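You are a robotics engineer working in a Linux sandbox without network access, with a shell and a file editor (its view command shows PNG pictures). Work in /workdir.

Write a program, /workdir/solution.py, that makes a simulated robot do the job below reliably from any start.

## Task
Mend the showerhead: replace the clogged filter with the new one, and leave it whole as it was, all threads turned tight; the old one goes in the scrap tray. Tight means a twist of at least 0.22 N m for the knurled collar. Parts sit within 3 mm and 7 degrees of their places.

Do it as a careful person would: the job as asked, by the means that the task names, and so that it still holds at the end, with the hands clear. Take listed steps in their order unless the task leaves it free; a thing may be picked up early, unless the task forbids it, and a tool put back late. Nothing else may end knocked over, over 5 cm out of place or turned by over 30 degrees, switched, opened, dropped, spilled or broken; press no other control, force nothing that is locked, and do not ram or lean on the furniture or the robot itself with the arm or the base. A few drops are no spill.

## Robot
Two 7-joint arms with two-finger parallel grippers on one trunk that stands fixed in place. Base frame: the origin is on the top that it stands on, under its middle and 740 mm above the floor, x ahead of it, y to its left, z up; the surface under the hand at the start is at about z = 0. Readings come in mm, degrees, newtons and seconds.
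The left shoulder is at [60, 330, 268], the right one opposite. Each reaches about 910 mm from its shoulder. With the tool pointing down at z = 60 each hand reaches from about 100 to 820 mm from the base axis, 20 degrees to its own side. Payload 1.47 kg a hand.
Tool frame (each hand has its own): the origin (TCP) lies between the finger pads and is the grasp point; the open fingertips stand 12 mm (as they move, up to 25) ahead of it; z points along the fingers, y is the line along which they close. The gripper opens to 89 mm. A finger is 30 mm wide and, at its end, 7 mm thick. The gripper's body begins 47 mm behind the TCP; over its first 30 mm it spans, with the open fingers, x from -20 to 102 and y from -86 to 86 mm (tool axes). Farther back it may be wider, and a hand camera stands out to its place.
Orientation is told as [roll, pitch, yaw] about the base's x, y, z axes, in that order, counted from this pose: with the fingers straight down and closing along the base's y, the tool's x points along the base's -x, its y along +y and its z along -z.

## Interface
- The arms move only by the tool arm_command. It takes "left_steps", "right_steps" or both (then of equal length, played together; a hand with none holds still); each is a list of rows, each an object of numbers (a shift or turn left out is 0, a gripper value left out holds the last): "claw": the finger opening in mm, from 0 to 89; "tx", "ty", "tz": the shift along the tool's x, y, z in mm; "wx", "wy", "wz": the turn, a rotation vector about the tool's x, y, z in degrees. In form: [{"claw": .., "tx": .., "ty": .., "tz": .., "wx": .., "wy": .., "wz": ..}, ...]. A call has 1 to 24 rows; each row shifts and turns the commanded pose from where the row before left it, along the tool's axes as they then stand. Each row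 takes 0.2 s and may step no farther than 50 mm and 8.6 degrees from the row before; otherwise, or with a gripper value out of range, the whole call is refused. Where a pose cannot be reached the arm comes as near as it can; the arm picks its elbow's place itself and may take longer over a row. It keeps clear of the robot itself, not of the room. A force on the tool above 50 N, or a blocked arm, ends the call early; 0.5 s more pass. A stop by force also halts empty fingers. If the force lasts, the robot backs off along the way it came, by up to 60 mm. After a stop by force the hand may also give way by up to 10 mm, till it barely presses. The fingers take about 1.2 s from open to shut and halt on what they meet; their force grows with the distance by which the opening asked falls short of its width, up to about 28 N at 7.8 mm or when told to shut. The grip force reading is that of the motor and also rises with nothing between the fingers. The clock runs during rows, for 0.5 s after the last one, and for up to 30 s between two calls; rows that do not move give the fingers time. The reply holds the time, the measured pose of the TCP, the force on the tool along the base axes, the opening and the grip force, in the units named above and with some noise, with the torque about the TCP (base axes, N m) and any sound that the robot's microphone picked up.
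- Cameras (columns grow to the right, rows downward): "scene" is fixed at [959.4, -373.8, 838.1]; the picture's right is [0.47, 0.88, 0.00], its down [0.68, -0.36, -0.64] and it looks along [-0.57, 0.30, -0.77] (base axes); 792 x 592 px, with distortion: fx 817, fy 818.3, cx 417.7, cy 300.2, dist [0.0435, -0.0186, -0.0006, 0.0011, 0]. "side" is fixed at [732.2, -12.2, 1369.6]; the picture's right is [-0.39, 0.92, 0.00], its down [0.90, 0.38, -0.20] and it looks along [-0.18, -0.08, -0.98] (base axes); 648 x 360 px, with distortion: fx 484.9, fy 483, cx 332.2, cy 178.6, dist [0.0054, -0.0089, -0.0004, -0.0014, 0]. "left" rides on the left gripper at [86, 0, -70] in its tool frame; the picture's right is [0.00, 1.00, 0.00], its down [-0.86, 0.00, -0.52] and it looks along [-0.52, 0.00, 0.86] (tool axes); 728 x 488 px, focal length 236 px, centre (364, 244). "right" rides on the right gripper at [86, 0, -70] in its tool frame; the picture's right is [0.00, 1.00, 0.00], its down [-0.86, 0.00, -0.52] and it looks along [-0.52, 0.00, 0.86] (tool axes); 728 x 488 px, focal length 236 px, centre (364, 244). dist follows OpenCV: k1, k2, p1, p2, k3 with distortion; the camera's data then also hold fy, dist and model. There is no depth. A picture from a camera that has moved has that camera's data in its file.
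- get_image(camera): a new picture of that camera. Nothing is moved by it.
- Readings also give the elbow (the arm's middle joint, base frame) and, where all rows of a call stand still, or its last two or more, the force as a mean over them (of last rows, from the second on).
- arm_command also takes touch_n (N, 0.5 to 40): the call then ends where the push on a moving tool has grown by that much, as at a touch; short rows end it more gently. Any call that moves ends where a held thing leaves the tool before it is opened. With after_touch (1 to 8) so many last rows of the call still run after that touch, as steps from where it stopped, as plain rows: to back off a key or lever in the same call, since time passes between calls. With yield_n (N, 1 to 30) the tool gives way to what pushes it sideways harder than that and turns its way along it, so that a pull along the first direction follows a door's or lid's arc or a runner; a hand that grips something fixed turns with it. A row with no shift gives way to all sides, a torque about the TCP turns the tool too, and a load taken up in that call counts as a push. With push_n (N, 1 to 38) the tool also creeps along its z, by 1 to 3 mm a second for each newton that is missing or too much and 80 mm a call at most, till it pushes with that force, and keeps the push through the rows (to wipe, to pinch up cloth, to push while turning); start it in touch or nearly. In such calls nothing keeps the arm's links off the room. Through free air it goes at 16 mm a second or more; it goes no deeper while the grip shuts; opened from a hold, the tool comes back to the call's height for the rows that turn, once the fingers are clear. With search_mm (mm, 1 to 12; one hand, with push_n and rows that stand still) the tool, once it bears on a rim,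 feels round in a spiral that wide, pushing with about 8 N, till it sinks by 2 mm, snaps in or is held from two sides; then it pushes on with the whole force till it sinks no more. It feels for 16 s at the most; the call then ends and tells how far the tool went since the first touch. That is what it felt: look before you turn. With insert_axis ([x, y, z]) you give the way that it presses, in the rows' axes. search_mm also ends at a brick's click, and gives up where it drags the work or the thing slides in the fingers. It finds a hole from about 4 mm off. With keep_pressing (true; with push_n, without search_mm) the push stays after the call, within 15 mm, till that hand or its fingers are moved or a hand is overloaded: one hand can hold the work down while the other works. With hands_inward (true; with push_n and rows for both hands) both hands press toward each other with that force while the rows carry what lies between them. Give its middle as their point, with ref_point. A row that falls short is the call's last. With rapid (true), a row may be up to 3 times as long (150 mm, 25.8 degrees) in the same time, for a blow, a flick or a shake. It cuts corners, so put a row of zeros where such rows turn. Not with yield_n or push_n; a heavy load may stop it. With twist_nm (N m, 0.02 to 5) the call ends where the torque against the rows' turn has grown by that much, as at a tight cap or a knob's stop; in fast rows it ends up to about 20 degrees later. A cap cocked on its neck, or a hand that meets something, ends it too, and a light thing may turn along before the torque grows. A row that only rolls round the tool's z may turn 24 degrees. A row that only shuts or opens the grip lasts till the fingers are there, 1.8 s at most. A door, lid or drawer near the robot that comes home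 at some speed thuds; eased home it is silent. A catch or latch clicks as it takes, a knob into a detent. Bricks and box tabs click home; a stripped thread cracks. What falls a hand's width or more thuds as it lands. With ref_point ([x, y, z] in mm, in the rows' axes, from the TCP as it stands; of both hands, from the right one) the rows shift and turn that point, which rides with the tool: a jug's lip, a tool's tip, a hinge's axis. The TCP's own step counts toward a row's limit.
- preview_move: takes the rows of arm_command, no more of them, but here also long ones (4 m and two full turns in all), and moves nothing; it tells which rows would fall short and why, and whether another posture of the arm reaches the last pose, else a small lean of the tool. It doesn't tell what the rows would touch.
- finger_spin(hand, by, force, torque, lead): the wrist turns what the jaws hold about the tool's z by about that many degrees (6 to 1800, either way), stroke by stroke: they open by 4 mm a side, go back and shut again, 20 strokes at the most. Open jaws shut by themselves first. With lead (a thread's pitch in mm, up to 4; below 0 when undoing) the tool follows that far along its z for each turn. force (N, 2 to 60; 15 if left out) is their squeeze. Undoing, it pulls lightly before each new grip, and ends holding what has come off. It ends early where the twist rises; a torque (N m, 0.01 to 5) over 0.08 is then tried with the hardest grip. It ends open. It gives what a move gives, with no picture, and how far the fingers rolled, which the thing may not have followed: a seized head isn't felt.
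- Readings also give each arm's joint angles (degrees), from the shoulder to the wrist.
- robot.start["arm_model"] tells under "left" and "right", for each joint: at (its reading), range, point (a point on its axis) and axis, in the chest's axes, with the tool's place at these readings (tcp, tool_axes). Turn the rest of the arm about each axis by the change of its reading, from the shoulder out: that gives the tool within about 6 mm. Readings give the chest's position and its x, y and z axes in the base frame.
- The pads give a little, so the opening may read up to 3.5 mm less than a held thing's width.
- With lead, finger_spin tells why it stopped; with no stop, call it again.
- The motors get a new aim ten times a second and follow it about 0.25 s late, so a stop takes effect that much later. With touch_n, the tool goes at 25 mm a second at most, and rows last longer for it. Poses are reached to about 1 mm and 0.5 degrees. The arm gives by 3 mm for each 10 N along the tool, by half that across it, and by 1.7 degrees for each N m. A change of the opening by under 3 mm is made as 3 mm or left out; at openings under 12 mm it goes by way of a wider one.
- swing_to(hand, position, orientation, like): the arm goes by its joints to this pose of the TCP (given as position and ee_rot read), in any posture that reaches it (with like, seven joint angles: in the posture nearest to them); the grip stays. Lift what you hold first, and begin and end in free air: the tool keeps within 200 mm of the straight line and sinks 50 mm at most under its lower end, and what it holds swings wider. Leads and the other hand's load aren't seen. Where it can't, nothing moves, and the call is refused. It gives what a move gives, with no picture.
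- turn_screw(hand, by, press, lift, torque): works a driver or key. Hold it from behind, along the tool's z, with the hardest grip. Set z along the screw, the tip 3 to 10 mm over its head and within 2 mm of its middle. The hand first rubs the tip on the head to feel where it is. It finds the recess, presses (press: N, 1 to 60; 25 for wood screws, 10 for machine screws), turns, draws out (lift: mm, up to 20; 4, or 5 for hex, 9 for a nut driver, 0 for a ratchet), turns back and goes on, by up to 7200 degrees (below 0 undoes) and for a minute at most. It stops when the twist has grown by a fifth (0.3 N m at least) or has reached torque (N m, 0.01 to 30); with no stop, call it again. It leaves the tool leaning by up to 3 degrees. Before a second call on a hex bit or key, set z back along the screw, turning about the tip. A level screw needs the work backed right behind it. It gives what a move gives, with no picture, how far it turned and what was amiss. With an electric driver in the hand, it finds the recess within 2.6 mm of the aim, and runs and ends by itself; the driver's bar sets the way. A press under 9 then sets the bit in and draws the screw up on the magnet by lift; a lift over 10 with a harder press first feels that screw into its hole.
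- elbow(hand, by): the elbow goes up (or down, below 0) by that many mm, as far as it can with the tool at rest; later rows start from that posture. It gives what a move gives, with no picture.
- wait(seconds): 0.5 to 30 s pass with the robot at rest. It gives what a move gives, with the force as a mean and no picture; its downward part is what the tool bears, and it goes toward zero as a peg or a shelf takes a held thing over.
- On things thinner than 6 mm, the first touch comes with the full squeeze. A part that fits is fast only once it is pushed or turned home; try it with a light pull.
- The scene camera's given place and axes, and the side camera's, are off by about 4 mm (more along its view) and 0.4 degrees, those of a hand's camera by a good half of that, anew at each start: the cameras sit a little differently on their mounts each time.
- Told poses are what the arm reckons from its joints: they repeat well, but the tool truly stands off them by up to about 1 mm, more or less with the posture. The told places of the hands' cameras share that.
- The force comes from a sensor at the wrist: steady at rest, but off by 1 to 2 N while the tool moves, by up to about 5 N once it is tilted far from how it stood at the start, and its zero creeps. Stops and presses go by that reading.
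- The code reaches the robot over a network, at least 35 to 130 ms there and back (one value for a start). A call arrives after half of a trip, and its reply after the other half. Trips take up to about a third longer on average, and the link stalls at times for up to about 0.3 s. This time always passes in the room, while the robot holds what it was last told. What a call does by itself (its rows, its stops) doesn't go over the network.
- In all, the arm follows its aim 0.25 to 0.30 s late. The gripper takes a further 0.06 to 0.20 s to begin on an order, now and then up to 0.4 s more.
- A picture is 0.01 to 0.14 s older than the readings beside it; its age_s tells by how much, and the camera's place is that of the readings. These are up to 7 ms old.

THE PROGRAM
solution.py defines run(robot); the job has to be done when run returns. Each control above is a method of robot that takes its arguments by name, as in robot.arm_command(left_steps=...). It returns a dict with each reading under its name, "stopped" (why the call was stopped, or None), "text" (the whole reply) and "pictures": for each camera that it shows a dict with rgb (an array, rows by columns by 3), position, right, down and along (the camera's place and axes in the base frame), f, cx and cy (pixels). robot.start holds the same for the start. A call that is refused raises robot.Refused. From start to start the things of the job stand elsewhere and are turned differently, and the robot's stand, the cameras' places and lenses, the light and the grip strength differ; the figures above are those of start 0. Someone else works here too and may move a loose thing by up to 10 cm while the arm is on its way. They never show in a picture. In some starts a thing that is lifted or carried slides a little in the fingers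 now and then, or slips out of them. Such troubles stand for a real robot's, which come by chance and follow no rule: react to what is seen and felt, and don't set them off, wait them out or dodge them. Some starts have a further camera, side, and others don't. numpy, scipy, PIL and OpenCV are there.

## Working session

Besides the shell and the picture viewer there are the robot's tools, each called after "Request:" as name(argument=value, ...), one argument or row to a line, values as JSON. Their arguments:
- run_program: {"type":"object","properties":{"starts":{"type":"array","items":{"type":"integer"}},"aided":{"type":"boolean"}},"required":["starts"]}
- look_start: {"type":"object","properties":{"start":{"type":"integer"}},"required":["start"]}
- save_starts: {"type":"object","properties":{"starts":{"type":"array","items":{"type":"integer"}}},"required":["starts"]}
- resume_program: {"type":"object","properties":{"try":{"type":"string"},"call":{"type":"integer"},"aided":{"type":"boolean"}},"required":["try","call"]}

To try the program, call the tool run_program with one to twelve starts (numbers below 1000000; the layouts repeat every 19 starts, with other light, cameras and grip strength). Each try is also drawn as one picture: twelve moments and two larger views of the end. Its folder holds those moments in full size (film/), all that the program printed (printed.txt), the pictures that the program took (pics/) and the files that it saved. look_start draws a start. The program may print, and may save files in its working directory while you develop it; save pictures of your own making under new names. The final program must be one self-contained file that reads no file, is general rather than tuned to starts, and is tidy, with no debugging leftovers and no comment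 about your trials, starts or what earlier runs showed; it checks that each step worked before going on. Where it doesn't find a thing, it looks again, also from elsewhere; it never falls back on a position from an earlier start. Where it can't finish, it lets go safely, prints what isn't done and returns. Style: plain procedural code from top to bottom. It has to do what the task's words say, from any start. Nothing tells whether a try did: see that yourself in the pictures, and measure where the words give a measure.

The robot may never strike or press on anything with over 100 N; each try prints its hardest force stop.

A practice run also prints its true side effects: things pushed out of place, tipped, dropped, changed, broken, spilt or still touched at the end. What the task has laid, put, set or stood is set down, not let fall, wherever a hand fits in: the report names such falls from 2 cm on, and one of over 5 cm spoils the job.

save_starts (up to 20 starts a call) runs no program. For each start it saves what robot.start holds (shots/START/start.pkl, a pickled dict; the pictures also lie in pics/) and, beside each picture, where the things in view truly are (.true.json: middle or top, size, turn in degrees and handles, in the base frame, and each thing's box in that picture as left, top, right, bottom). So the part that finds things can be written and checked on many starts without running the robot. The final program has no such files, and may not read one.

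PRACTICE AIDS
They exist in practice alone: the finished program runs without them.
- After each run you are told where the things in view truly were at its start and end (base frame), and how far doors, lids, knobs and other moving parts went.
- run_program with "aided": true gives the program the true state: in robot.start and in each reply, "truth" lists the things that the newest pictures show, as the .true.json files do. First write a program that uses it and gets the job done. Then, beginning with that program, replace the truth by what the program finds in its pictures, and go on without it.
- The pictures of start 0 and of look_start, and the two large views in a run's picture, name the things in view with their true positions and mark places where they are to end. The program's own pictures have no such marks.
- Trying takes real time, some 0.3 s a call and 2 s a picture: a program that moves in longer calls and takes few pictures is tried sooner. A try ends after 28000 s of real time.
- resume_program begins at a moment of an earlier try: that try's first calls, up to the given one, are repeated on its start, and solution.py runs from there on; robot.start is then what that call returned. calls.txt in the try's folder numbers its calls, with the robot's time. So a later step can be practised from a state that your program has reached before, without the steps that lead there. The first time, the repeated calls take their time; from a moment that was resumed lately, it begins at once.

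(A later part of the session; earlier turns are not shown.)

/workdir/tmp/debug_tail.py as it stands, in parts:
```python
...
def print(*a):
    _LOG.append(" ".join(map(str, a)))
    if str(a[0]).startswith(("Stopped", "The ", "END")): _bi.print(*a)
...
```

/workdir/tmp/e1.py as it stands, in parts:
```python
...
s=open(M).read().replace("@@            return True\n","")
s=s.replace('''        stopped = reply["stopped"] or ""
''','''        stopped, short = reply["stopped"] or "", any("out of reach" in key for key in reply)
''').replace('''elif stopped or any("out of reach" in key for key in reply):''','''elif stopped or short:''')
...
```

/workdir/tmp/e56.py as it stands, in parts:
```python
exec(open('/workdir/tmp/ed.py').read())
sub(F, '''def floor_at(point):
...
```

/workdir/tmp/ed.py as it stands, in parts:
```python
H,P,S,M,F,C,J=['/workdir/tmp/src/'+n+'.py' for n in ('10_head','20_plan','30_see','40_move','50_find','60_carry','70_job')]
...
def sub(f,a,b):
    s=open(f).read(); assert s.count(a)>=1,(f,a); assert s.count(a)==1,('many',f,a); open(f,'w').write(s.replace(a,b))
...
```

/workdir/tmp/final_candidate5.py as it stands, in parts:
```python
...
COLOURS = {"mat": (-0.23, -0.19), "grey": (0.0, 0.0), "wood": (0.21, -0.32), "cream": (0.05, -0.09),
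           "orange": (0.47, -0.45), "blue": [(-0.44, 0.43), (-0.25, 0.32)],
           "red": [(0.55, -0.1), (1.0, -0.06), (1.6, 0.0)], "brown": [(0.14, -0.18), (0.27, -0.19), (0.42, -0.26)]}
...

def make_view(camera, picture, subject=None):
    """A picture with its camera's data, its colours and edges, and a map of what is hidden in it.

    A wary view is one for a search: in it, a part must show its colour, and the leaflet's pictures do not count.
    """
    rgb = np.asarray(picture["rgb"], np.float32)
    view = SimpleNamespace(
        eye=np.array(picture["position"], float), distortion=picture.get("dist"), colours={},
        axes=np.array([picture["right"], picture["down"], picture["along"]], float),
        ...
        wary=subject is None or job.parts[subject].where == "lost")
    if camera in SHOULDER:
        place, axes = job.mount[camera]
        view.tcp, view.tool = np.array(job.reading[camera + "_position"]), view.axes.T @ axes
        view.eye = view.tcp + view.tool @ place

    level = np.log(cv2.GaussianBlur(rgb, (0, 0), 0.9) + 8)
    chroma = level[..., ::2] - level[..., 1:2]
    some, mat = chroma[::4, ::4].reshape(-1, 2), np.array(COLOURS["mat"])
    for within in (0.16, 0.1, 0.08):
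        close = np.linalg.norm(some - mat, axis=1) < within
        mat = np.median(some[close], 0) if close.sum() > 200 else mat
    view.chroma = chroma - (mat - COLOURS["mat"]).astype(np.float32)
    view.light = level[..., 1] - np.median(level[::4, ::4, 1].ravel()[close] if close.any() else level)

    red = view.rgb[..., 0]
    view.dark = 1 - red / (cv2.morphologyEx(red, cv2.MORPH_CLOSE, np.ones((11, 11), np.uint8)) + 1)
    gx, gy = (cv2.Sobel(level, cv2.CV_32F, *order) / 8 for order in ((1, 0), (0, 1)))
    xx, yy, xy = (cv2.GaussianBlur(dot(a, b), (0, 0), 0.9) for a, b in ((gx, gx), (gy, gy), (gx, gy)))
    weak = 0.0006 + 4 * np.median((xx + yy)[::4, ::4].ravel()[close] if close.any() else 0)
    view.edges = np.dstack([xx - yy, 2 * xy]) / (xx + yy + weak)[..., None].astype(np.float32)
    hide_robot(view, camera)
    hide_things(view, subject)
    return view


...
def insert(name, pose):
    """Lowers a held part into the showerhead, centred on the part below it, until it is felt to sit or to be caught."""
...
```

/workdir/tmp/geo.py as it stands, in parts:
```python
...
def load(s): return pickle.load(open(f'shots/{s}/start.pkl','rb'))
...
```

```bash
cd /workdir; cat > tmp/t_wb2.py <<'EOF'
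import pickle, numpy as np, collections, cv2
from PIL import Image
r = pickle.load(open("/workdir/tmp/wb.pkl","rb"))
weak = np.array([x[3] for x in r]); frac = np.array([x[2] for x in r]); mat = np.array([x[1] for x in r])
print("weak pct", np.percentile(weak,[1,50,90,99,99.5,100]).round(4), "frac pct", np.percentile(frac,[0,0.5,1,5,50]).round(3))
for x in r:
    if x[3] > 0.004 or x[2] < 0.06: print(x[0][14:], x[1].round(2), round(x[2],3), round(float(x[3]),4), x[5].round(5))
# per run and camera
g = collections.defaultdict(list)
for x in r:
    p = x[0].split("/"); g[p[3], p[5][4:-4].strip("_")].append(x[1])
m = np.array([np.median(v,0) for v in g.values()])
print(len(m), m.min(0).round(2), m.max(0).round(2), m.std(0).round(3), m.mean(0).round(3))
d = np.linalg.norm(m - [-0.23,-0.19],axis=1)
for i in np.argsort(-d)[:25]: k = list(g)[i]; print(k, m[i].round(2), len(g[k]), np.std(g[k],0).round(3))
EOF
python tmp/t_wb2.py | head -150
```

```text
weak pct [6.0000e-04 1.2000e-03 2.0000e-03 2.7000e-03 3.0000e-03 1.0698e+00] frac pct [0.    0.    0.    0.232 0.395]
057_start149/pics/000_side.png [-0.23 -0.19] 0.0 0.0006 [3.0e-05 8.0e-05 2.2e-04]
057_start149/pics/013_side.png [-0.23 -0.19] 0.0 0.0006 [3.0e-05 8.0e-05 2.3e-04]
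068_start621/pics/000_right.png [-0.23 -0.19] 0.0 0.071 [0.00012 0.00022 0.00052]
068_start621/pics/008_right.png [-0.23 -0.19] 0.0 0.0006 [0.00012 0.00026 0.00093]
068_start621/pics/012_right.png [-0.23 -0.19] 0.0 0.0726 [0.00011 0.00023 0.00088]
068_start621/pics/022_right.png [-0.23 -0.19] 0.0 0.0006 [0.00011 0.00019 0.0004 ]
068_start621/pics/029_right.png [-0.23 -0.19] 0.0 0.0006 [0.0001  0.00017 0.00037]
068_start621/pics/037_right.png [-0.23 -0.19] 0.0 0.0006 [0.00014 0.00023 0.00044]
068_start621/pics/110_right.png [-0.23 -0.19] 0.0 0.0006 [0.00012 0.00021 0.00048]
068_start621/pics/120_right.png [-0.23 -0.19] 0.0 0.0006 [0.00013 0.00026 0.00064]
068_start621/pics/145_right.png [-0.23 -0.19] 0.0 0.0006 [0.0001  0.00018 0.00042]
068_start621/pics/154_right.png [-0.23 -0.19] 0.0 0.0006 [0.00014 0.00023 0.00046]
068_start621/pics/171_right.png [-0.23 -0.19] 0.0 0.0006 [0.0001  0.00017 0.00039]
068_start621/pics/179_right.png [-0.23 -0.19] 0.0 0.0006 [0.00012 0.0002  0.00038]
068_start621/pics/187_right.png [-0.23 -0.19] 0.0 0.0006 [0.00013 0.0002  0.00037]
068_start621/pics/207_right.png [-0.23 -0.19] 0.0 0.2067 [0.00011 0.00021 0.00063]
068_start621/pics/211_right.png [-0.23 -0.19] 0.0 0.0006 [0.00013 0.00022 0.00054]
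068_start621/pics/215_right.png [-0.23 -0.19] 0.0 0.1739 [0.00012 0.00021 0.00064]
068_start621/pics/243_right.png [-0.23 -0.19] 0.0 0.0006 [0.00011 0.0002  0.00052]
068_start621/pics/249_right.png [-0.23 -0.19] 0.0 0.0006 [0.00012 0.00021 0.00045]
068_start621/pics/266_right.png [-0.23 -0.19] 0.0 0.0006 [0.00014 0.00023 0.00054]
068_start621/pics/268_right.png [-0.23 -0.19] 0.0 0.0006 [0.00012 0.00022 0.00051]
068_start621/pics/274_right.png [-0.23 -0.19] 0.0 0.0006 [0.0001  0.00018 0.00039]
068_start621/pics/293_right.png [-0.23 -0.19] 0.0 0.0006 [0.00013 0.00022 0.00052]
068_start621/pics/295_right.png [-0.23 -0.19] 0.0 0.0006 [0.00011 0.00019 0.00047]
068_start621/pics/300_right.png [-0.23 -0.19] 0.0 0.0006 [0.00013 0.00021 0.00045]
068_start621/pics/344_right.png [-0.23 -0.19] 0.0 0.0006 [9.0e-05 1.6e-04 3.5e-04]
068_start621/pics/348_right.png [-0.23 -0.19] 0.0 0.067 [0.00012 0.0002  0.00046]
068_start621/pics/353_right.png [-0.23 -0.19] 0.0 0.0006 [0.0001  0.00017 0.00039]
068_start621/pics/357_right.png [-0.23 -0.19] 0.0 0.1813 [0.00012 0.00021 0.00047]
068_start621/pics/362_right.png [-0.23 -0.19] 0.0 0.0006 [0.00013 0.00021 0.00045]
068_start621/pics/367_right.png [-0.23 -0.19] 0.0 0.0006 [0.00011 0.00019 0.00043]
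068_start621/pics/410_right.png [-0.23 -0.19] 0.0 0.0006 [9.0e-05 1.6e-04 3.1e-04]
068_start621/pics/415_right.png [-0.23 -0.19] 0.0 1.0698 [0.00011 0.00017 0.00031]
068_start621/pics/418_right.png [-0.23 -0.19] 0.0 0.0006 [0.00011 0.00019 0.00036]
068_start621/pics/425_right.png [-0.23 -0.19] 0.0 0.3469 [0.0001  0.00016 0.00029]
068_start621/pics/430_right.png [-0.23 -0.19] 0.0 0.0006 [0.00013 0.00022 0.00045]
068_start621/pics/437_right.png [-0.23 -0.19] 0.0 0.0006 [0.00016 0.00028 0.00054]
068_start621/pics/439_right.png [-0.23 -0.19] 0.0 0.0006 [0.00017 0.00029 0.00057]
068_start621/pics/453_right.png [-0.23 -0.19] 0.0 0.0006 [0.00014 0.00025 0.00057]
068_start621/pics/461_right.png [-0.23 -0.19] 0.0 0.0006 [0.0001  0.00016 0.00029]
068_start621/pics/465_right.png [-0.23 -0.19] 0.0 0.0006 [0.0001  0.00019 0.00046]
068_start621/pics/473_right.png [-0.23 -0.19] 0.0 0.0006 [0.00014 0.00023 0.00043]
068_start621/pics/475_right.png [-0.23 -0.19] 0.0 0.6359 [0.00015 0.00025 0.00046]
068_start621/pics/481_right.png [-0.23 -0.19] 0.0 0.0006 [0.00013 0.00025 0.00069]
068_start621/pics/488_right.png [-0.23 -0.19] 0.0 0.0006 [0.00016 0.00025 0.00045]
068_start621/pics/493_right.png [-0.23 -0.19] 0.0 0.1763 [0.00014 0.00022 0.00038]
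068_start621/pics/498_right.png [-0.23 -0.19] 0.0 0.0006 [0.00015 0.00027 0.0006 ]
068_start621/pics/506_right.png [-0.23 -0.19] 0.0 0.0006 [9.0e-05 1.4e-04 2.7e-04]
068_start621/pics/510_right.png [-0.23 -0.19] 0.0 0.0006 [0.00011 0.00022 0.00061]
068_start621/pics/517_right.png [-0.23 -0.19] 0.0 0.0006 [0.00012 0.0002  0.00043]
068_start621/pics/519_right.png [-0.23 -0.19] 0.0 0.0006 [0.00012 0.00019 0.00042]
068_start621/pics/533_right.png [-0.23 -0.19] 0.0 0.0006 [0.00011 0.00021 0.00054]
068_start621/pics/540_right.png [-0.23 -0.19] 0.0 0.0006 [0.00012 0.00021 0.00039]
068_start621/pics/542_right.png [-0.23 -0.19] 0.0 0.4834 [0.00015 0.00025 0.00046]
068_start621/pics/548_right.png [-0.23 -0.19] 0.0 0.0006 [0.00014 0.00024 0.0005 ]
068_start621/pics/556_right.png [-0.23 -0.19] 0.0 0.0006 [0.00011 0.00018 0.00033]
068_start621/pics/558_right.png [-0.23 -0.19] 0.0 0.0006 [0.0001  0.00016 0.0003 ]
068_start621/pics/564_right.png [-0.23 -0.19] 0.0 0.0006 [0.0001  0.00021 0.00063]
068_start621/pics/571_right.png [-0.23 -0.19] 0.0 0.0006 [0.00013 0.00021 0.0004 ]
068_start621/pics/573_right.png [-0.23 -0.19] 0.0 0.4151 [0.00012 0.00021 0.0004 ]
068_start621/pics/580_right.png [-0.23 -0.19] 0.0 0.0006 [0.0001  0.0002  0.00056]
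068_start621/pics/588_right.png [-0.23 -0.19] 0.0 0.2585 [0.00012 0.0002  0.00038]
068_start621/pics/593_right.png [-0.23 -0.19] 0.0 0.0006 [0.00011 0.0002  0.00047]
1020 [-0.36 -0.34] [-0.09 -0.09] [0.038 0.038] [-0.222 -0.211]
('059_start314', 'left') [-0.14 -0.34] 2 [0.002 0.   ]
('026_start12', 'left') [-0.12 -0.31] 4 [0.008 0.017]
('038_start38', 'left') [-0.12 -0.3 ] 5 [0.006 0.004]
('046_start38', 'left') [-0.12 -0.3 ] 4 [0.001 0.001]
('055_start139', 'side') [-0.12 -0.3 ] 5 [0.001 0.001]
('059_start313', 'right') [-0.09 -0.25] 8 [0.01  0.005]
('064_start511', 'right') [-0.12 -0.3 ] 8 [0.009 0.005]
('048_start38', 'left') [-0.12 -0.3 ] 2 [0. 0.]
('047_start38', 'left') [-0.12 -0.3 ] 2 [0. 0.]
('042_start66', 'scene') [-0.15 -0.32] 3 [0.001 0.001]
('068_start620', 'left') [-0.11 -0.27] 3 [0.013 0.006]
('064_start511', 'scene') [-0.16 -0.32] 3 [0. 0.]
('057_start145', 'right') [-0.11 -0.26] 9 [0.007 0.008]
('022_start7', 'right') [-0.15 -0.31] 8 [0.006 0.003]
('055_start139', 'left') [-0.12 -0.28] 2 [0.007 0.003]
('033_start33', 'side') [-0.12 -0.28] 1 [0. 0.]
('034_start33', 'side') [-0.12 -0.28] 2 [0. 0.]
('035_start33', 'side') [-0.12 -0.28] 2 [0. 0.]
('061_start409', 'left') [-0.36 -0.14] 2 [0.015 0.007]
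('022_start7', 'left') [-0.14 -0.29] 2 [0.001 0.002]
('028_start18', 'left') [-0.11 -0.25] 3 [0.007 0.003]
('055_start132', 'scene') [-0.14 -0.28] 4 [0.001 0.002]
('041_start50', 'side') [-0.14 -0.29] 3 [0.001 0.001]
('022_start7', 'scene') [-0.17 -0.31] 3 [0. 0.]
('044_start206', 'right') [-0.14 -0.29] 10 [0.005 0.003]
```

```bash
cd /workdir; cat > tmp/t_wb3.py <<'EOF'
import pickle, numpy as np, collections, cv2
from PIL import Image
r = pickle.load(open("/workdir/tmp/wb.pkl","rb"))
c = np.arange(60)*0.02 - 0.79
R, B = np.meshgrid(c, c, indexing="ij")
g = collections.defaultdict(list)
for x in r:
    p = x[0].split("/"); g[p[3], p[5][4:-4].strip("_")].append(x)
modes = []
for k, xs in g.items():
    h = sum(x[4].astype(np.float32) for x in xs); h = cv2.GaussianBlur(h, (0,0), 1.0) * (R + B < -0.2)
    i = np.unravel_index(h.argmax(), h.shape); modes.append((R[i], B[i]))
    if "621" in k[0] or "149" in k[0]: print(k, R[i].round(2), B[i].round(2))
m = np.array(modes); s, d = m.sum(1), m[:,0]-m[:,1]
print("sum", np.percentile(s,[0,1,50,99,100]).round(2), s.std().round(3), "diff", np.percentile(d,[0,1,50,99,100]).round(2), d.std().round(3))
# mean histogram about the mat's mode, to see rivals
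tot = np.zeros((120,120), np.float32); mx = tot.copy()
for (k, xs), mo in zip(g.items(), m):
    i, j = np.rint((mo + 0.79)/0.02).astype(int)
    for x in xs:
        h = x[4].astype(np.float32); tot[60-i:120-i, 60-j:120-j] += h; mx[60-i:120-i, 60-j:120-j] = np.maximum(mx[60-i:120-i, 60-j:120-j], h)
ims = []
for t in (tot/tot.max(), mx/mx.max()):
    im = ((np.log10(t+1e-4)+4)/4*255).clip(0,255).astype(np.uint8)[30:100,30:100]
    ims.append(cv2.resize(im.T[::-1], None, fx=9, fy=9, interpolation=cv2.INTER_NEAREST))
Image.fromarray(np.hstack(ims)).save("/workdir/tmp/m2.png")
EOF
python tmp/t_wb3.py
```

```text
('057_start149', 'left') -0.27 -0.23
('057_start149', 'right') -0.19 -0.29
('057_start149', 'scene') -0.25 -0.23
('057_start149', 'side') -0.11 -0.35
('068_start621', 'left') -0.17 -0.23
('068_start621', 'right') -0.09 -0.31
('068_start621', 'scene') -0.27 -0.23
('068_start621', 'side') -0.25 -0.23
sum [-0.52 -0.5  -0.44 -0.34 -0.2 ] 0.035 diff [-0.2  -0.16  0.    0.16  0.24] 0.069
```

View /workdir/tmp/m2.png

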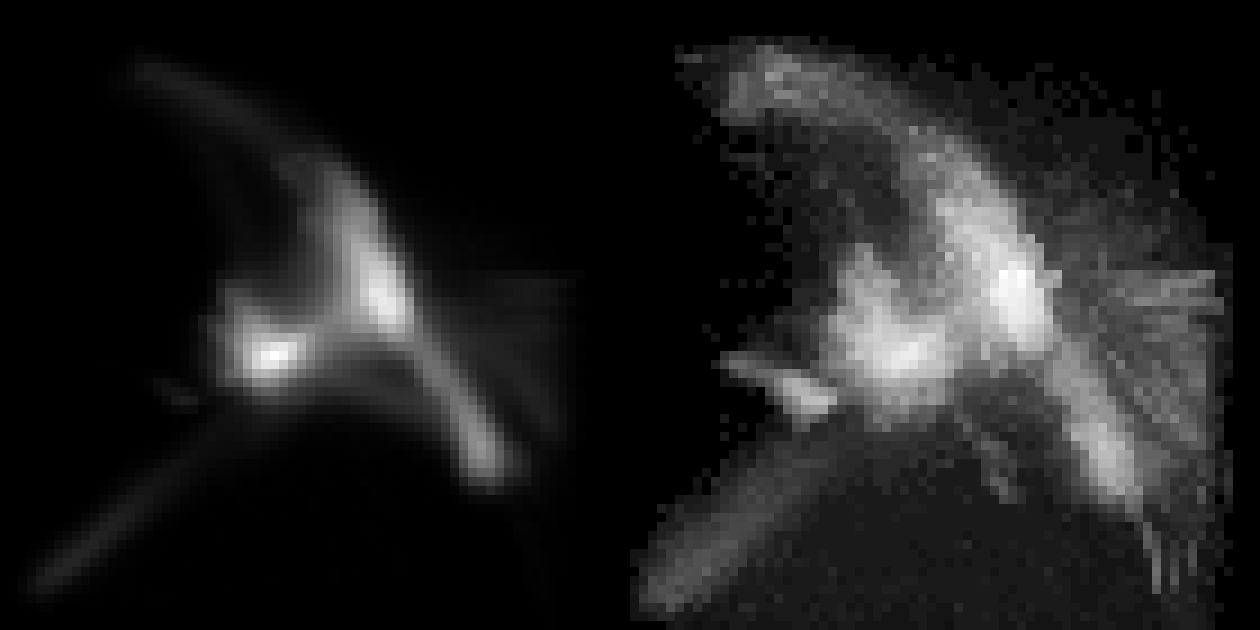

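```bash
cd /workdir; cat > tmp/t_wb4.py <<'EOF'
import pickle, numpy as np
r = pickle.load(open("/workdir/tmp/wb.pkl","rb"))
ok = [x for x in r if x[2] > 0.06]
w = np.array([x[3] for x in ok]); p = np.array([x[5] for x in ok])
for i, n in enumerate((10, 25, 50)):
    q = (0.0006 + 4*p[:, i]) / w; print(n, np.percentile(q, [0, 1, 10, 50, 90, 99, 100]).round(2))
EOF
python tmp/t_wb4.py; cat tmp/ed.py; cat tmp/build.sh; grep -n "lies on the place" -B25 -A12 tmp/src/60_carry.py
```

```text
10 [0.3  0.39 0.5  0.65 0.77 0.85 0.92]
25 [0.34 0.57 0.69 0.81 0.89 0.94 1.08]
50 [0.58 0.96 1.15 1.36 1.71 2.2  2.66]
H,P,S,M,F,C,J=['/workdir/tmp/src/'+n+'.py' for n in ('10_head','20_plan','30_see','40_move','50_find','60_carry','70_job')]
DBG='/workdir/tmp/debug_tail.py'
def sub(f,a,b):
    s=open(f).read(); assert s.count(a)>=1,(f,a); assert s.count(a)==1,('many',f,a); open(f,'w').write(s.replace(a,b))
def func(f,name,text):
    s=open(f).read(); i=s.index('def '+name+'('); j=s.find('\n\n\n',i); j=len(s.rstrip('\n')) if j<0 else j
    open(f,'w').write(s[:i]+text.strip('\n')+s[j:])
#!/bin/bash
cd /workdir
cat tmp/src/[0-9]*.py > solution.py
for f in "$@"; do cat tmp/$f.py >> solution.py; done
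python3 -m py_compile solution.py && python3 -m pyflakes solution.py 2>/dev/null | head; wc -l solution.py
267-    above = raised(pose, clear_height(pose) - min(bottom, lowest_finger(pose, part.width)))
268-    poses = np.array([above + np.r_[ahead * heading(pose[5]) + up * UP, 0, 0, 0] for ahead, up in offsets])
269-    travel(part.hand, poses[np.argmin(pose_costs(part.hand, poses, part.width) + 3 * np.arange(len(poses)))], pose)
270-
271-
272-def set_down(name, where, pose):
273-    """Lowers a held part onto the table or into the tray until it touches, if the place is as it was thought to be."""
274-    part = job.parts[name]
275-    hand, centre, axis = part.hand, part.centre, part.axis
276-    floor = (pose[:3] + tool_axes(pose) @ centre) * [1, 1, 0] + (where == "tray") * TRAY_FLOOR * UP
277-    hover(name, pose)
278-    view = close_look(hand, name)
279-    check_grip(name, view)
280-    if where == "tray":
281-        tray = find_tray([view], job.tray, 144)
282-        if tray is None:
283-            tray = find_tray([view] + [look(camera) for camera in job.cameras if camera not in SHOULDER], job.tray, 144)
284-        if tray is not None and np.linalg.norm((tray - job.tray)[:2]) > 12:
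285-            job.tray = tray
286-            raise Trouble("the scrap tray is not where it was expected")
287-    else:
288-        hide_things(view, None)
289-        pixels, seen = in_sight(view, spread(floor, 32, 4))
290-        if ((sample(colour_map(view, "mat"), pixels) < 0.15) & seen).mean() > 0.15:
291-            job.spoiled.append(floor)
292:            raise Trouble("something lies on the place")
293-    if np.linalg.norm(part.centre - centre) > 4 or angle_between(part.axis, axis) > 5:
294-        raise Trouble(f"the {name} has slid in the fingers")
295-    move(hand, raised(pose, 25), step=20)
296-    move(hand, raised(pose, -10), step=2.5, touch_n=4)
297-    if job.aim[hand][2] > pose[2] + 12:
298-        job.spoiled.append(floor)
299-        raise Trouble(f"the {name} met something on the way down")
300-    let_go(name, where)
301-
302-
303-def insert(name, pose):
304-    """Lowers a held part into the showerhead, centred on the part below it, until it is felt to sit or to be caught."""
```

```bash
cd /workdir; python - <<'EOF'
exec(open('/workdir/tmp/ed.py').read())
sub(S, '''def make_view(camera, picture, subject=None):''', '''def find_mat(chroma):
    """The mat's colour in a picture, whose cast may be warm or cool, and a mask of where the mat shows."""
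    mat, shows = np.array(COLOURS["mat"]), np.ones(chroma.shape[:2], bool)
    for warmer, greener in ((0.55, 0.19), (0.2, 0.14), (0.14, 0.14), (0.11, 0.11)):
        red, blue = (chroma - mat).transpose(2, 0, 1)
        close = np.hypot((red - blue) / warmer, (red + blue) / greener) < 1
        if close.mean() > 0.015:
            mat, shows = np.median(chroma[close], 0), close
    return mat, shows


def make_view(camera, picture, subject=None):''')
sub(S, '''    some, mat = chroma[::4, ::4].reshape(-1, 2), np.array(COLOURS["mat"])
    for within in (0.16, 0.1, 0.08):
        close = np.linalg.norm(some - mat, axis=1) < within
        mat = np.median(some[close], 0) if close.sum() > 200 else mat
''', '''    mat, on_mat = find_mat(chroma[::4, ::4])
''')
sub(S, '''np.median(level[::4, ::4, 1].ravel()[close] if close.any() else level)''', '''np.median(level[::4, ::4, 1][on_mat])''')
sub(S, '''    weak = 0.0006 + 4 * np.median((xx + yy)[::4, ::4].ravel()[close] if close.any() else 0)
''', '''    grain = (xx + yy)[::4, ::4]
    weak = 0.0006 + 4 * min(np.median(grain[on_mat]), np.median(grain))
''')
EOF
tmp/build.sh
cat > tmp/t_wb5.py <<'EOF'
import sys, pickle, numpy as np, cv2
sys.path.insert(0, "/workdir"); import solution as S
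from PIL import Image
from multiprocessing import Pool
def one(x):
    cv2.setNumThreads(1)
    rgb = np.asarray(Image.open(x[0]).convert("RGB"), np.float32)
    level = np.log(cv2.GaussianBlur(rgb, (0, 0), 0.9) + 8); chroma = (level[..., ::2] - level[..., 1:2])[::4, ::4]
    mat, m = S.find_mat(chroma); worst = []
    for d, s in ((0.36, 0), (-0.36, 0), (0, 0.13), (0, -0.14), (0.3, 0.09), (0.3, -0.11), (-0.3, 0.09), (-0.3, -0.11)):
        want = np.array([(-0.43 + s + d) / 2, (-0.43 + s - d) / 2])
        worst.append(np.linalg.norm(S.find_mat(chroma + (want - mat))[0] - want))
    return x[0], x[1], mat, m.mean(), worst
if __name__ == "__main__":
    r = pickle.load(open("/workdir/tmp/wb.pkl", "rb")); r = [x for i, x in enumerate(r) if i % 3 == 0 or x[2] < 0.2]
    with Pool(2) as p: o = p.map(one, r, 20)
    d = np.array([np.linalg.norm(x[1] - x[2]) for x in o]); print(len(o), np.percentile(d, [50, 90, 95]).round(4))
    for x, e in zip(o, d):
        if (e > 0.02 and "621" not in x[0]) or x[3] < 0.1 or x[3] > 0.99: print(x[0][14:], x[1].round(2), x[2].round(2), round(x[3], 2))
    m = np.array([x[2] for x in o if "621/" in x[0] and "right" in x[0]]); print("621", m.min(0).round(2), m.max(0).round(2))
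    w = np.array([x[4] for x in o]); print("fails under synthetic casts", (w > 0.03).mean(0).round(4))
EOF
time python tmp/t_wb5.py
```

```text
1830 solution.py
1661 [0.     0.0003 0.0005]
057_start149/pics/000_side.png [-0.23 -0.19] [-0.12 -0.35] 0.42
057_start149/pics/013_side.png [-0.23 -0.19] [-0.12 -0.35] 0.4
621 [-0.1  -0.33] [-0.06 -0.28]
fails under synthetic casts [0.     0.     0.     0.0187 0.     0.     0.     0.0012]
real	2m24.066s
user	4m18.343s
sys	0m15.006s
```

```bash
cd /workdir; python tmp/t_621.py 2>&1 | tail -40; cat tmp/src/40_move.py
```

```text
328 tcp [ 353. -231.  100.] pitch [  -0.    0. -100.] guess [ 351. -234.   10.]
     fit 0.64 [ 349.1 -228.6   10.2] [-0.  0. -1.]
     fit 0.66 [ 349.1 -228.7   10.3] [-0.02  0.06 -1.  ]
  -> [ 349.1 -228.6   10.2] [-0.  0. -1.]
   raw up/down [0.61, 0.68] [array([ 351.7, -233.8,   10.3]), array([ 348.9, -228.6,   10.1])]
333 tcp [ 358. -236.   96.] pitch [  0.  55. -30.] guess [ 353. -236.   10.]
     fit 0.78 [ 352.2 -236.3   10.3] [-0.  0.  1.]
  -> [ 352.2 -236.3   10.3] [-0.  0.  1.]
   raw up/down [0.78, 0.64] [array([ 352.2, -236.3,   10.3]), array([ 353.8, -230.4,   10.3])]
338 tcp [ 363. -234.   27.] pitch [  0.  55. -30.] guess [ 355. -235.   10.]
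     fit 0.62 [ 353.2 -235.9   10.3] [ 0.01 -0.    1.  ]
  -> [ 353.2 -235.9   10.3] [ 0.01 -0.    1.  ]
   raw up/down [0.63, 0.58] [array([ 353.3, -235.8,   10.4]), array([ 354.9, -231.6,   10.3])]
415 tcp [ 648. -306.   25.] pitch [-0. 49. 71.] guess [ 647. -309.   10.]
     fit 0.66 [ 644.7 -313.    10.3] [-0.    0.01  1.  ]
  -> [ 644.7 -313.    10.3] [-0.    0.01  1.  ]
   raw up/down [0.68, 0.55] [array([ 644.5, -313.2,   10.5]), array([ 649.3, -310. ,   10.3])]
425 tcp [ 645. -314.  100.] pitch [-0. -0. 80.] guess [ 646. -314.   10.]
     fit 0.72 [ 645.3 -315.    10.5] [-0.01 -0.01  1.  ]
  -> [ 645.3 -315.    10.5] [-0.01 -0.01  1.  ]
   raw up/down [0.72, 0.52] [array([ 645.3, -315.1,   10.8]), array([ 646.2, -313.6,   10.6])]
307 tcp [ 404. -171.   92.] pitch [  0.  -0. -90.] guess [ 402. -167.   10.]
     fit 0.58 [ 403.5 -170.1   10.3] [0.01 0.01 1.  ]
     fit 0.58 [ 403.4 -169.6   11.2] [0.02 0.01 1.  ]
  -> [ 403.5 -170.1   10.3] [0.01 0.01 1.  ]
   raw up/down [0.58, 0.56] [array([ 403.4, -170.1,   10.5]), array([ 402.7, -166.7,   10.3])]
# ---------------------------------------------------------------- moving the arms

def tool_pose(hand):
    """The measured pose, with its yaw counted on from the one last asked for."""
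    pose = np.array([*job.reading[hand + "_position"], *job.reading[hand + "_ee_rot"]], float)
    if hand in job.aim:
        pose[5] = job.aim[hand][5] + wrapped(pose[5] - job.aim[hand][5])
    return pose


def part_pose(name):
    """A part's middle and axis in the base frame, also while it is held."""
    part = job.parts[name]
    if part.where != "hand":
        return part.centre, part.axis
    pose = tool_pose(part.hand)
    return pose[:3] + tool_axes(pose) @ part.centre, tool_axes(pose) @ part.axis


def held_by(hand):
    return next((name for name, part in job.parts.items() if part.where == "hand" and part.hand == hand), None)


def leave(name, where):
    """Notes that a part is no longer in the hand."""
    part = job.parts[name]
    part.centre, part.axis = part_pose(name)
    part.where, part.misses, part.searches, part.fell = where, [], 0, where == "lost"


def lose(name, why):
    """Gives a part up for lost, so that it is looked for anew, and raises Trouble."""
    part = job.parts[name]
    part.where, part.misses = "lost", part.misses + [part.centre]
    raise Trouble(f"the {name} {why}")


def call(control, **arguments):
    try:
        reply = getattr(job.robot, control)(**arguments)
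    except job.robot.Refused as refusal:
        raise Trouble(f"the robot refused a call: {refusal}")
    if control != "preview_move":
        job.reading.update((key, value) for key, value in reply.items() if key.startswith(("left_", "right_")))
    return reply


def rows_along(poses):
    """Rows from pose to pose. Shifts count in tenths of a millimetre, so each row makes up for the one before it."""
    rows, place = [], poses[0][:3]
    for a, b in zip(poses, poses[1:]):
        axes = tool_axes(a)
        shift = np.round((b[:3] - place) @ axes, 1)
        place = place + axes @ shift
        step = [*shift, *Rotation.from_matrix(axes.T @ tool_axes(b)).as_rotvec(degrees=True)]
        rows.append(dict(zip(("tx", "ty", "tz", "wx", "wy", "wz"), map(float, step))))
    return rows


def check_hold(hand):
    """Raises Trouble if the part that the hand held has left it; low down, the jaws may have shut on another one."""
    name, pose = held_by(hand), tool_pose(hand)
    if name and job.reading[hand + "_width"] < job.parts[name].width - 6:
        call("wait", seconds=2)
        width = job.parts[name].width = job.reading[hand + "_width"]
        if width < 4 or lowest_finger(pose, width) < clear_height(pose) - 12:
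            leave(name, "lost")
            set_jaws(hand, opening_for(name))
            lose(name, "slipped out of the fingers")


def move(hand, *corners, claw=None, step=40, **options):
    """Sets the jaws, then goes in straight lines through the corners. True if a touch or twist, as asked, ended it."""
    corners = np.array([job.aim[hand], *corners], float)
    corners[:, 5] = np.unwrap(corners[:, 5], period=360)
    poses = np.vstack([corners[0], between(corners, step, 8.2)])
    for first in range(0, len(poses) - 1, 23):
        path = poses[first:first + 24]
        rows = ([{"claw": float(claw)}] if claw and not first else []) + rows_along(path)
        reply = call("arm_command", **{hand + "_steps": rows}, **options)
        stopped, short = reply["stopped"] or "", any("out of reach" in key for key in reply)
        job.aim[hand] = path[-1]
        if "row's line" in stopped:
            line = np.vstack([path[0], between(path, 0.2, 0.2)])
            job.aim[hand] = line[np.argmin(np.linalg.norm(line - tool_pose(hand), axis=1))]
        elif stopped or short:
            job.aim[hand] = tool_pose(hand)
        check_hold(hand)
        if "was asked" in stopped or "amount asked" in stopped:
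            return True
        if stopped or short:
            raise Trouble(f"the {hand} arm was held up: {stopped or 'out of reach'}")
    return False


def set_jaws(hand, opening):
    call("arm_command", **{hand + "_steps": [{"claw": float(opening)}]})
    return job.reading[hand + "_width"]


def raise_elbow(hand):
    """Puts the elbow up, where the routes take it to be, if it has strayed."""
    if np.linalg.norm(job.reading[hand + "_elbow"] - arm_model(hand, job.aim[hand][None])[0][0, 0, :3]) > 70:
        call("elbow", hand=hand, by=200)
        job.aim[hand] = tool_pose(hand)
        check_hold(hand)


def objection(hand, route):
    """What the robot has against a route, if anything."""
    dense = np.vstack([route[0], between(route, 10, 4)])
    some = dense[np.unique(np.linspace(0, len(dense) - 1, 25).round().astype(int))]
    text = call("preview_move", **{hand + "_steps": rows_along(some)})["text"]
    return "" if "every row is in reach" in text else text


def follow(hand, route):
    """Takes a route through free air, with a short halt at each corner."""
    corners = [route[0]] + [b for a, b in zip(route, route[1:]) if abs(b - a).max() > 0.01]
    step = 25 if held_by(hand) else 40
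    move(hand, *between(np.repeat(corners, 2, axis=0), step - 0.1, 8)[len(corners) > 1:], step=step)
    job.aim[hand] = job.aim[hand] + 0.4 * (tool_pose(hand) - job.aim[hand])


def lookouts(hand, target):
    """Poses high over the table with the hand's camera toward a point, and what speaks against each."""
    places = spread(SHOULDER[hand] * [1, 1, 0], 650, 50)
    places = places[map_at(job.inside, places) > -40]
    poses = np.vstack([poses_at(places + z * UP, 0, bearing(target - places)) for z in (340, 420)])
    costs = pose_costs(hand, poses, 89) + np.linalg.norm(poses[:, :3] - job.aim[hand][:3], axis=1) / 150
    costs += np.clip(360 - np.linalg.norm((poses[:, :3] - SHOULDER[hand])[:, :2], axis=1), 0, None) / 25
    costs += np.clip(60 - np.sign(SHOULDER[hand][1]) * poses[:, 1], 0, None) / 25
    return poses[costs < BLOCKED], costs[costs < BLOCKED]


def make_way(hand, path):
    """Takes the idle hand away from a path of the other one, if there is a way."""
    raise_elbow(hand)
    poses, costs = lookouts(hand, job.head if job.head is not None else path[-1][:3])
    gaps = arm_gaps(OTHER[hand], path, poses)
    costs = costs + np.clip(200 - gaps, 0, None) / 20 + BLOCKED * (gaps < 30)
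    for _ in range(6):
        if costs.min(initial=BLOCKED) < BLOCKED:
            pose = poses[costs.argmin()]
            for route in plan_routes(hand, pose, job.reading[hand + "_width"], mind_other=True)[:2]:
                if not objection(hand, route):
                    return follow(hand, route)
            costs += 20 * (np.linalg.norm((poses - pose)[:, :2], axis=1) < 120)


def travel(hand, goal, then=None):
    """Takes the hand to a pose in free air by a clear route; the other arm makes way, also for the pose after it."""
    raise_elbow(hand)
    name, load, then = held_by(hand), None, goal if then is None else then
    if name:
        load = job.parts[name].centre + body_points(name, job.parts[name].axis)
    for route in plan_routes(hand, goal, job.reading[hand + "_width"], load)[:4]:
        onward = route + [np.r_[then[:5], route[-1][5]]]
        path, against = between(onward, 50, 25), objection(hand, onward)
        if "other arm" in against or arm_gaps(hand, path, job.aim[OTHER[hand]])[0] < 20:
            make_way(OTHER[hand], path)
            against = objection(hand, onward)
        if not against:
            follow(hand, route)
            return raise_elbow(hand)
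    job.unreached[hand].append(then)
    raise Trouble(f"the {hand} hand finds no way to {goal.round()}")


def look_toward(hand, target):
    """Takes the hand to a high place from which its camera sees a point well; it stays put if there is none."""
    poses, costs = lookouts(hand, target)
    costs += abs(np.linalg.norm((poses[:, :3] - target)[:, :2], axis=1) - 180) / 40
    costs += np.clip(60 - arm_gaps(OTHER[hand], job.aim[OTHER[hand]], poses), 0, None) / 10
    for i in np.argsort(costs)[:3]:
        try:
            return travel(hand, poses[i])
        except Trouble:
            continue


def rise(hand):
    """Takes the hand straight up until it and what it holds are clear of the parts."""
    pose = job.aim[hand]
    lowest = lowest_finger(pose, job.reading[hand + "_width"])
    if held_by(hand):
        centre, axis = part_pose(held_by(hand))
        lowest = min(lowest, centre[2] - support(held_by(hand), axis))
    if lowest < clear_height(pose):
        move(hand, raised(pose, clear_height(pose) - lowest), step=15)
```

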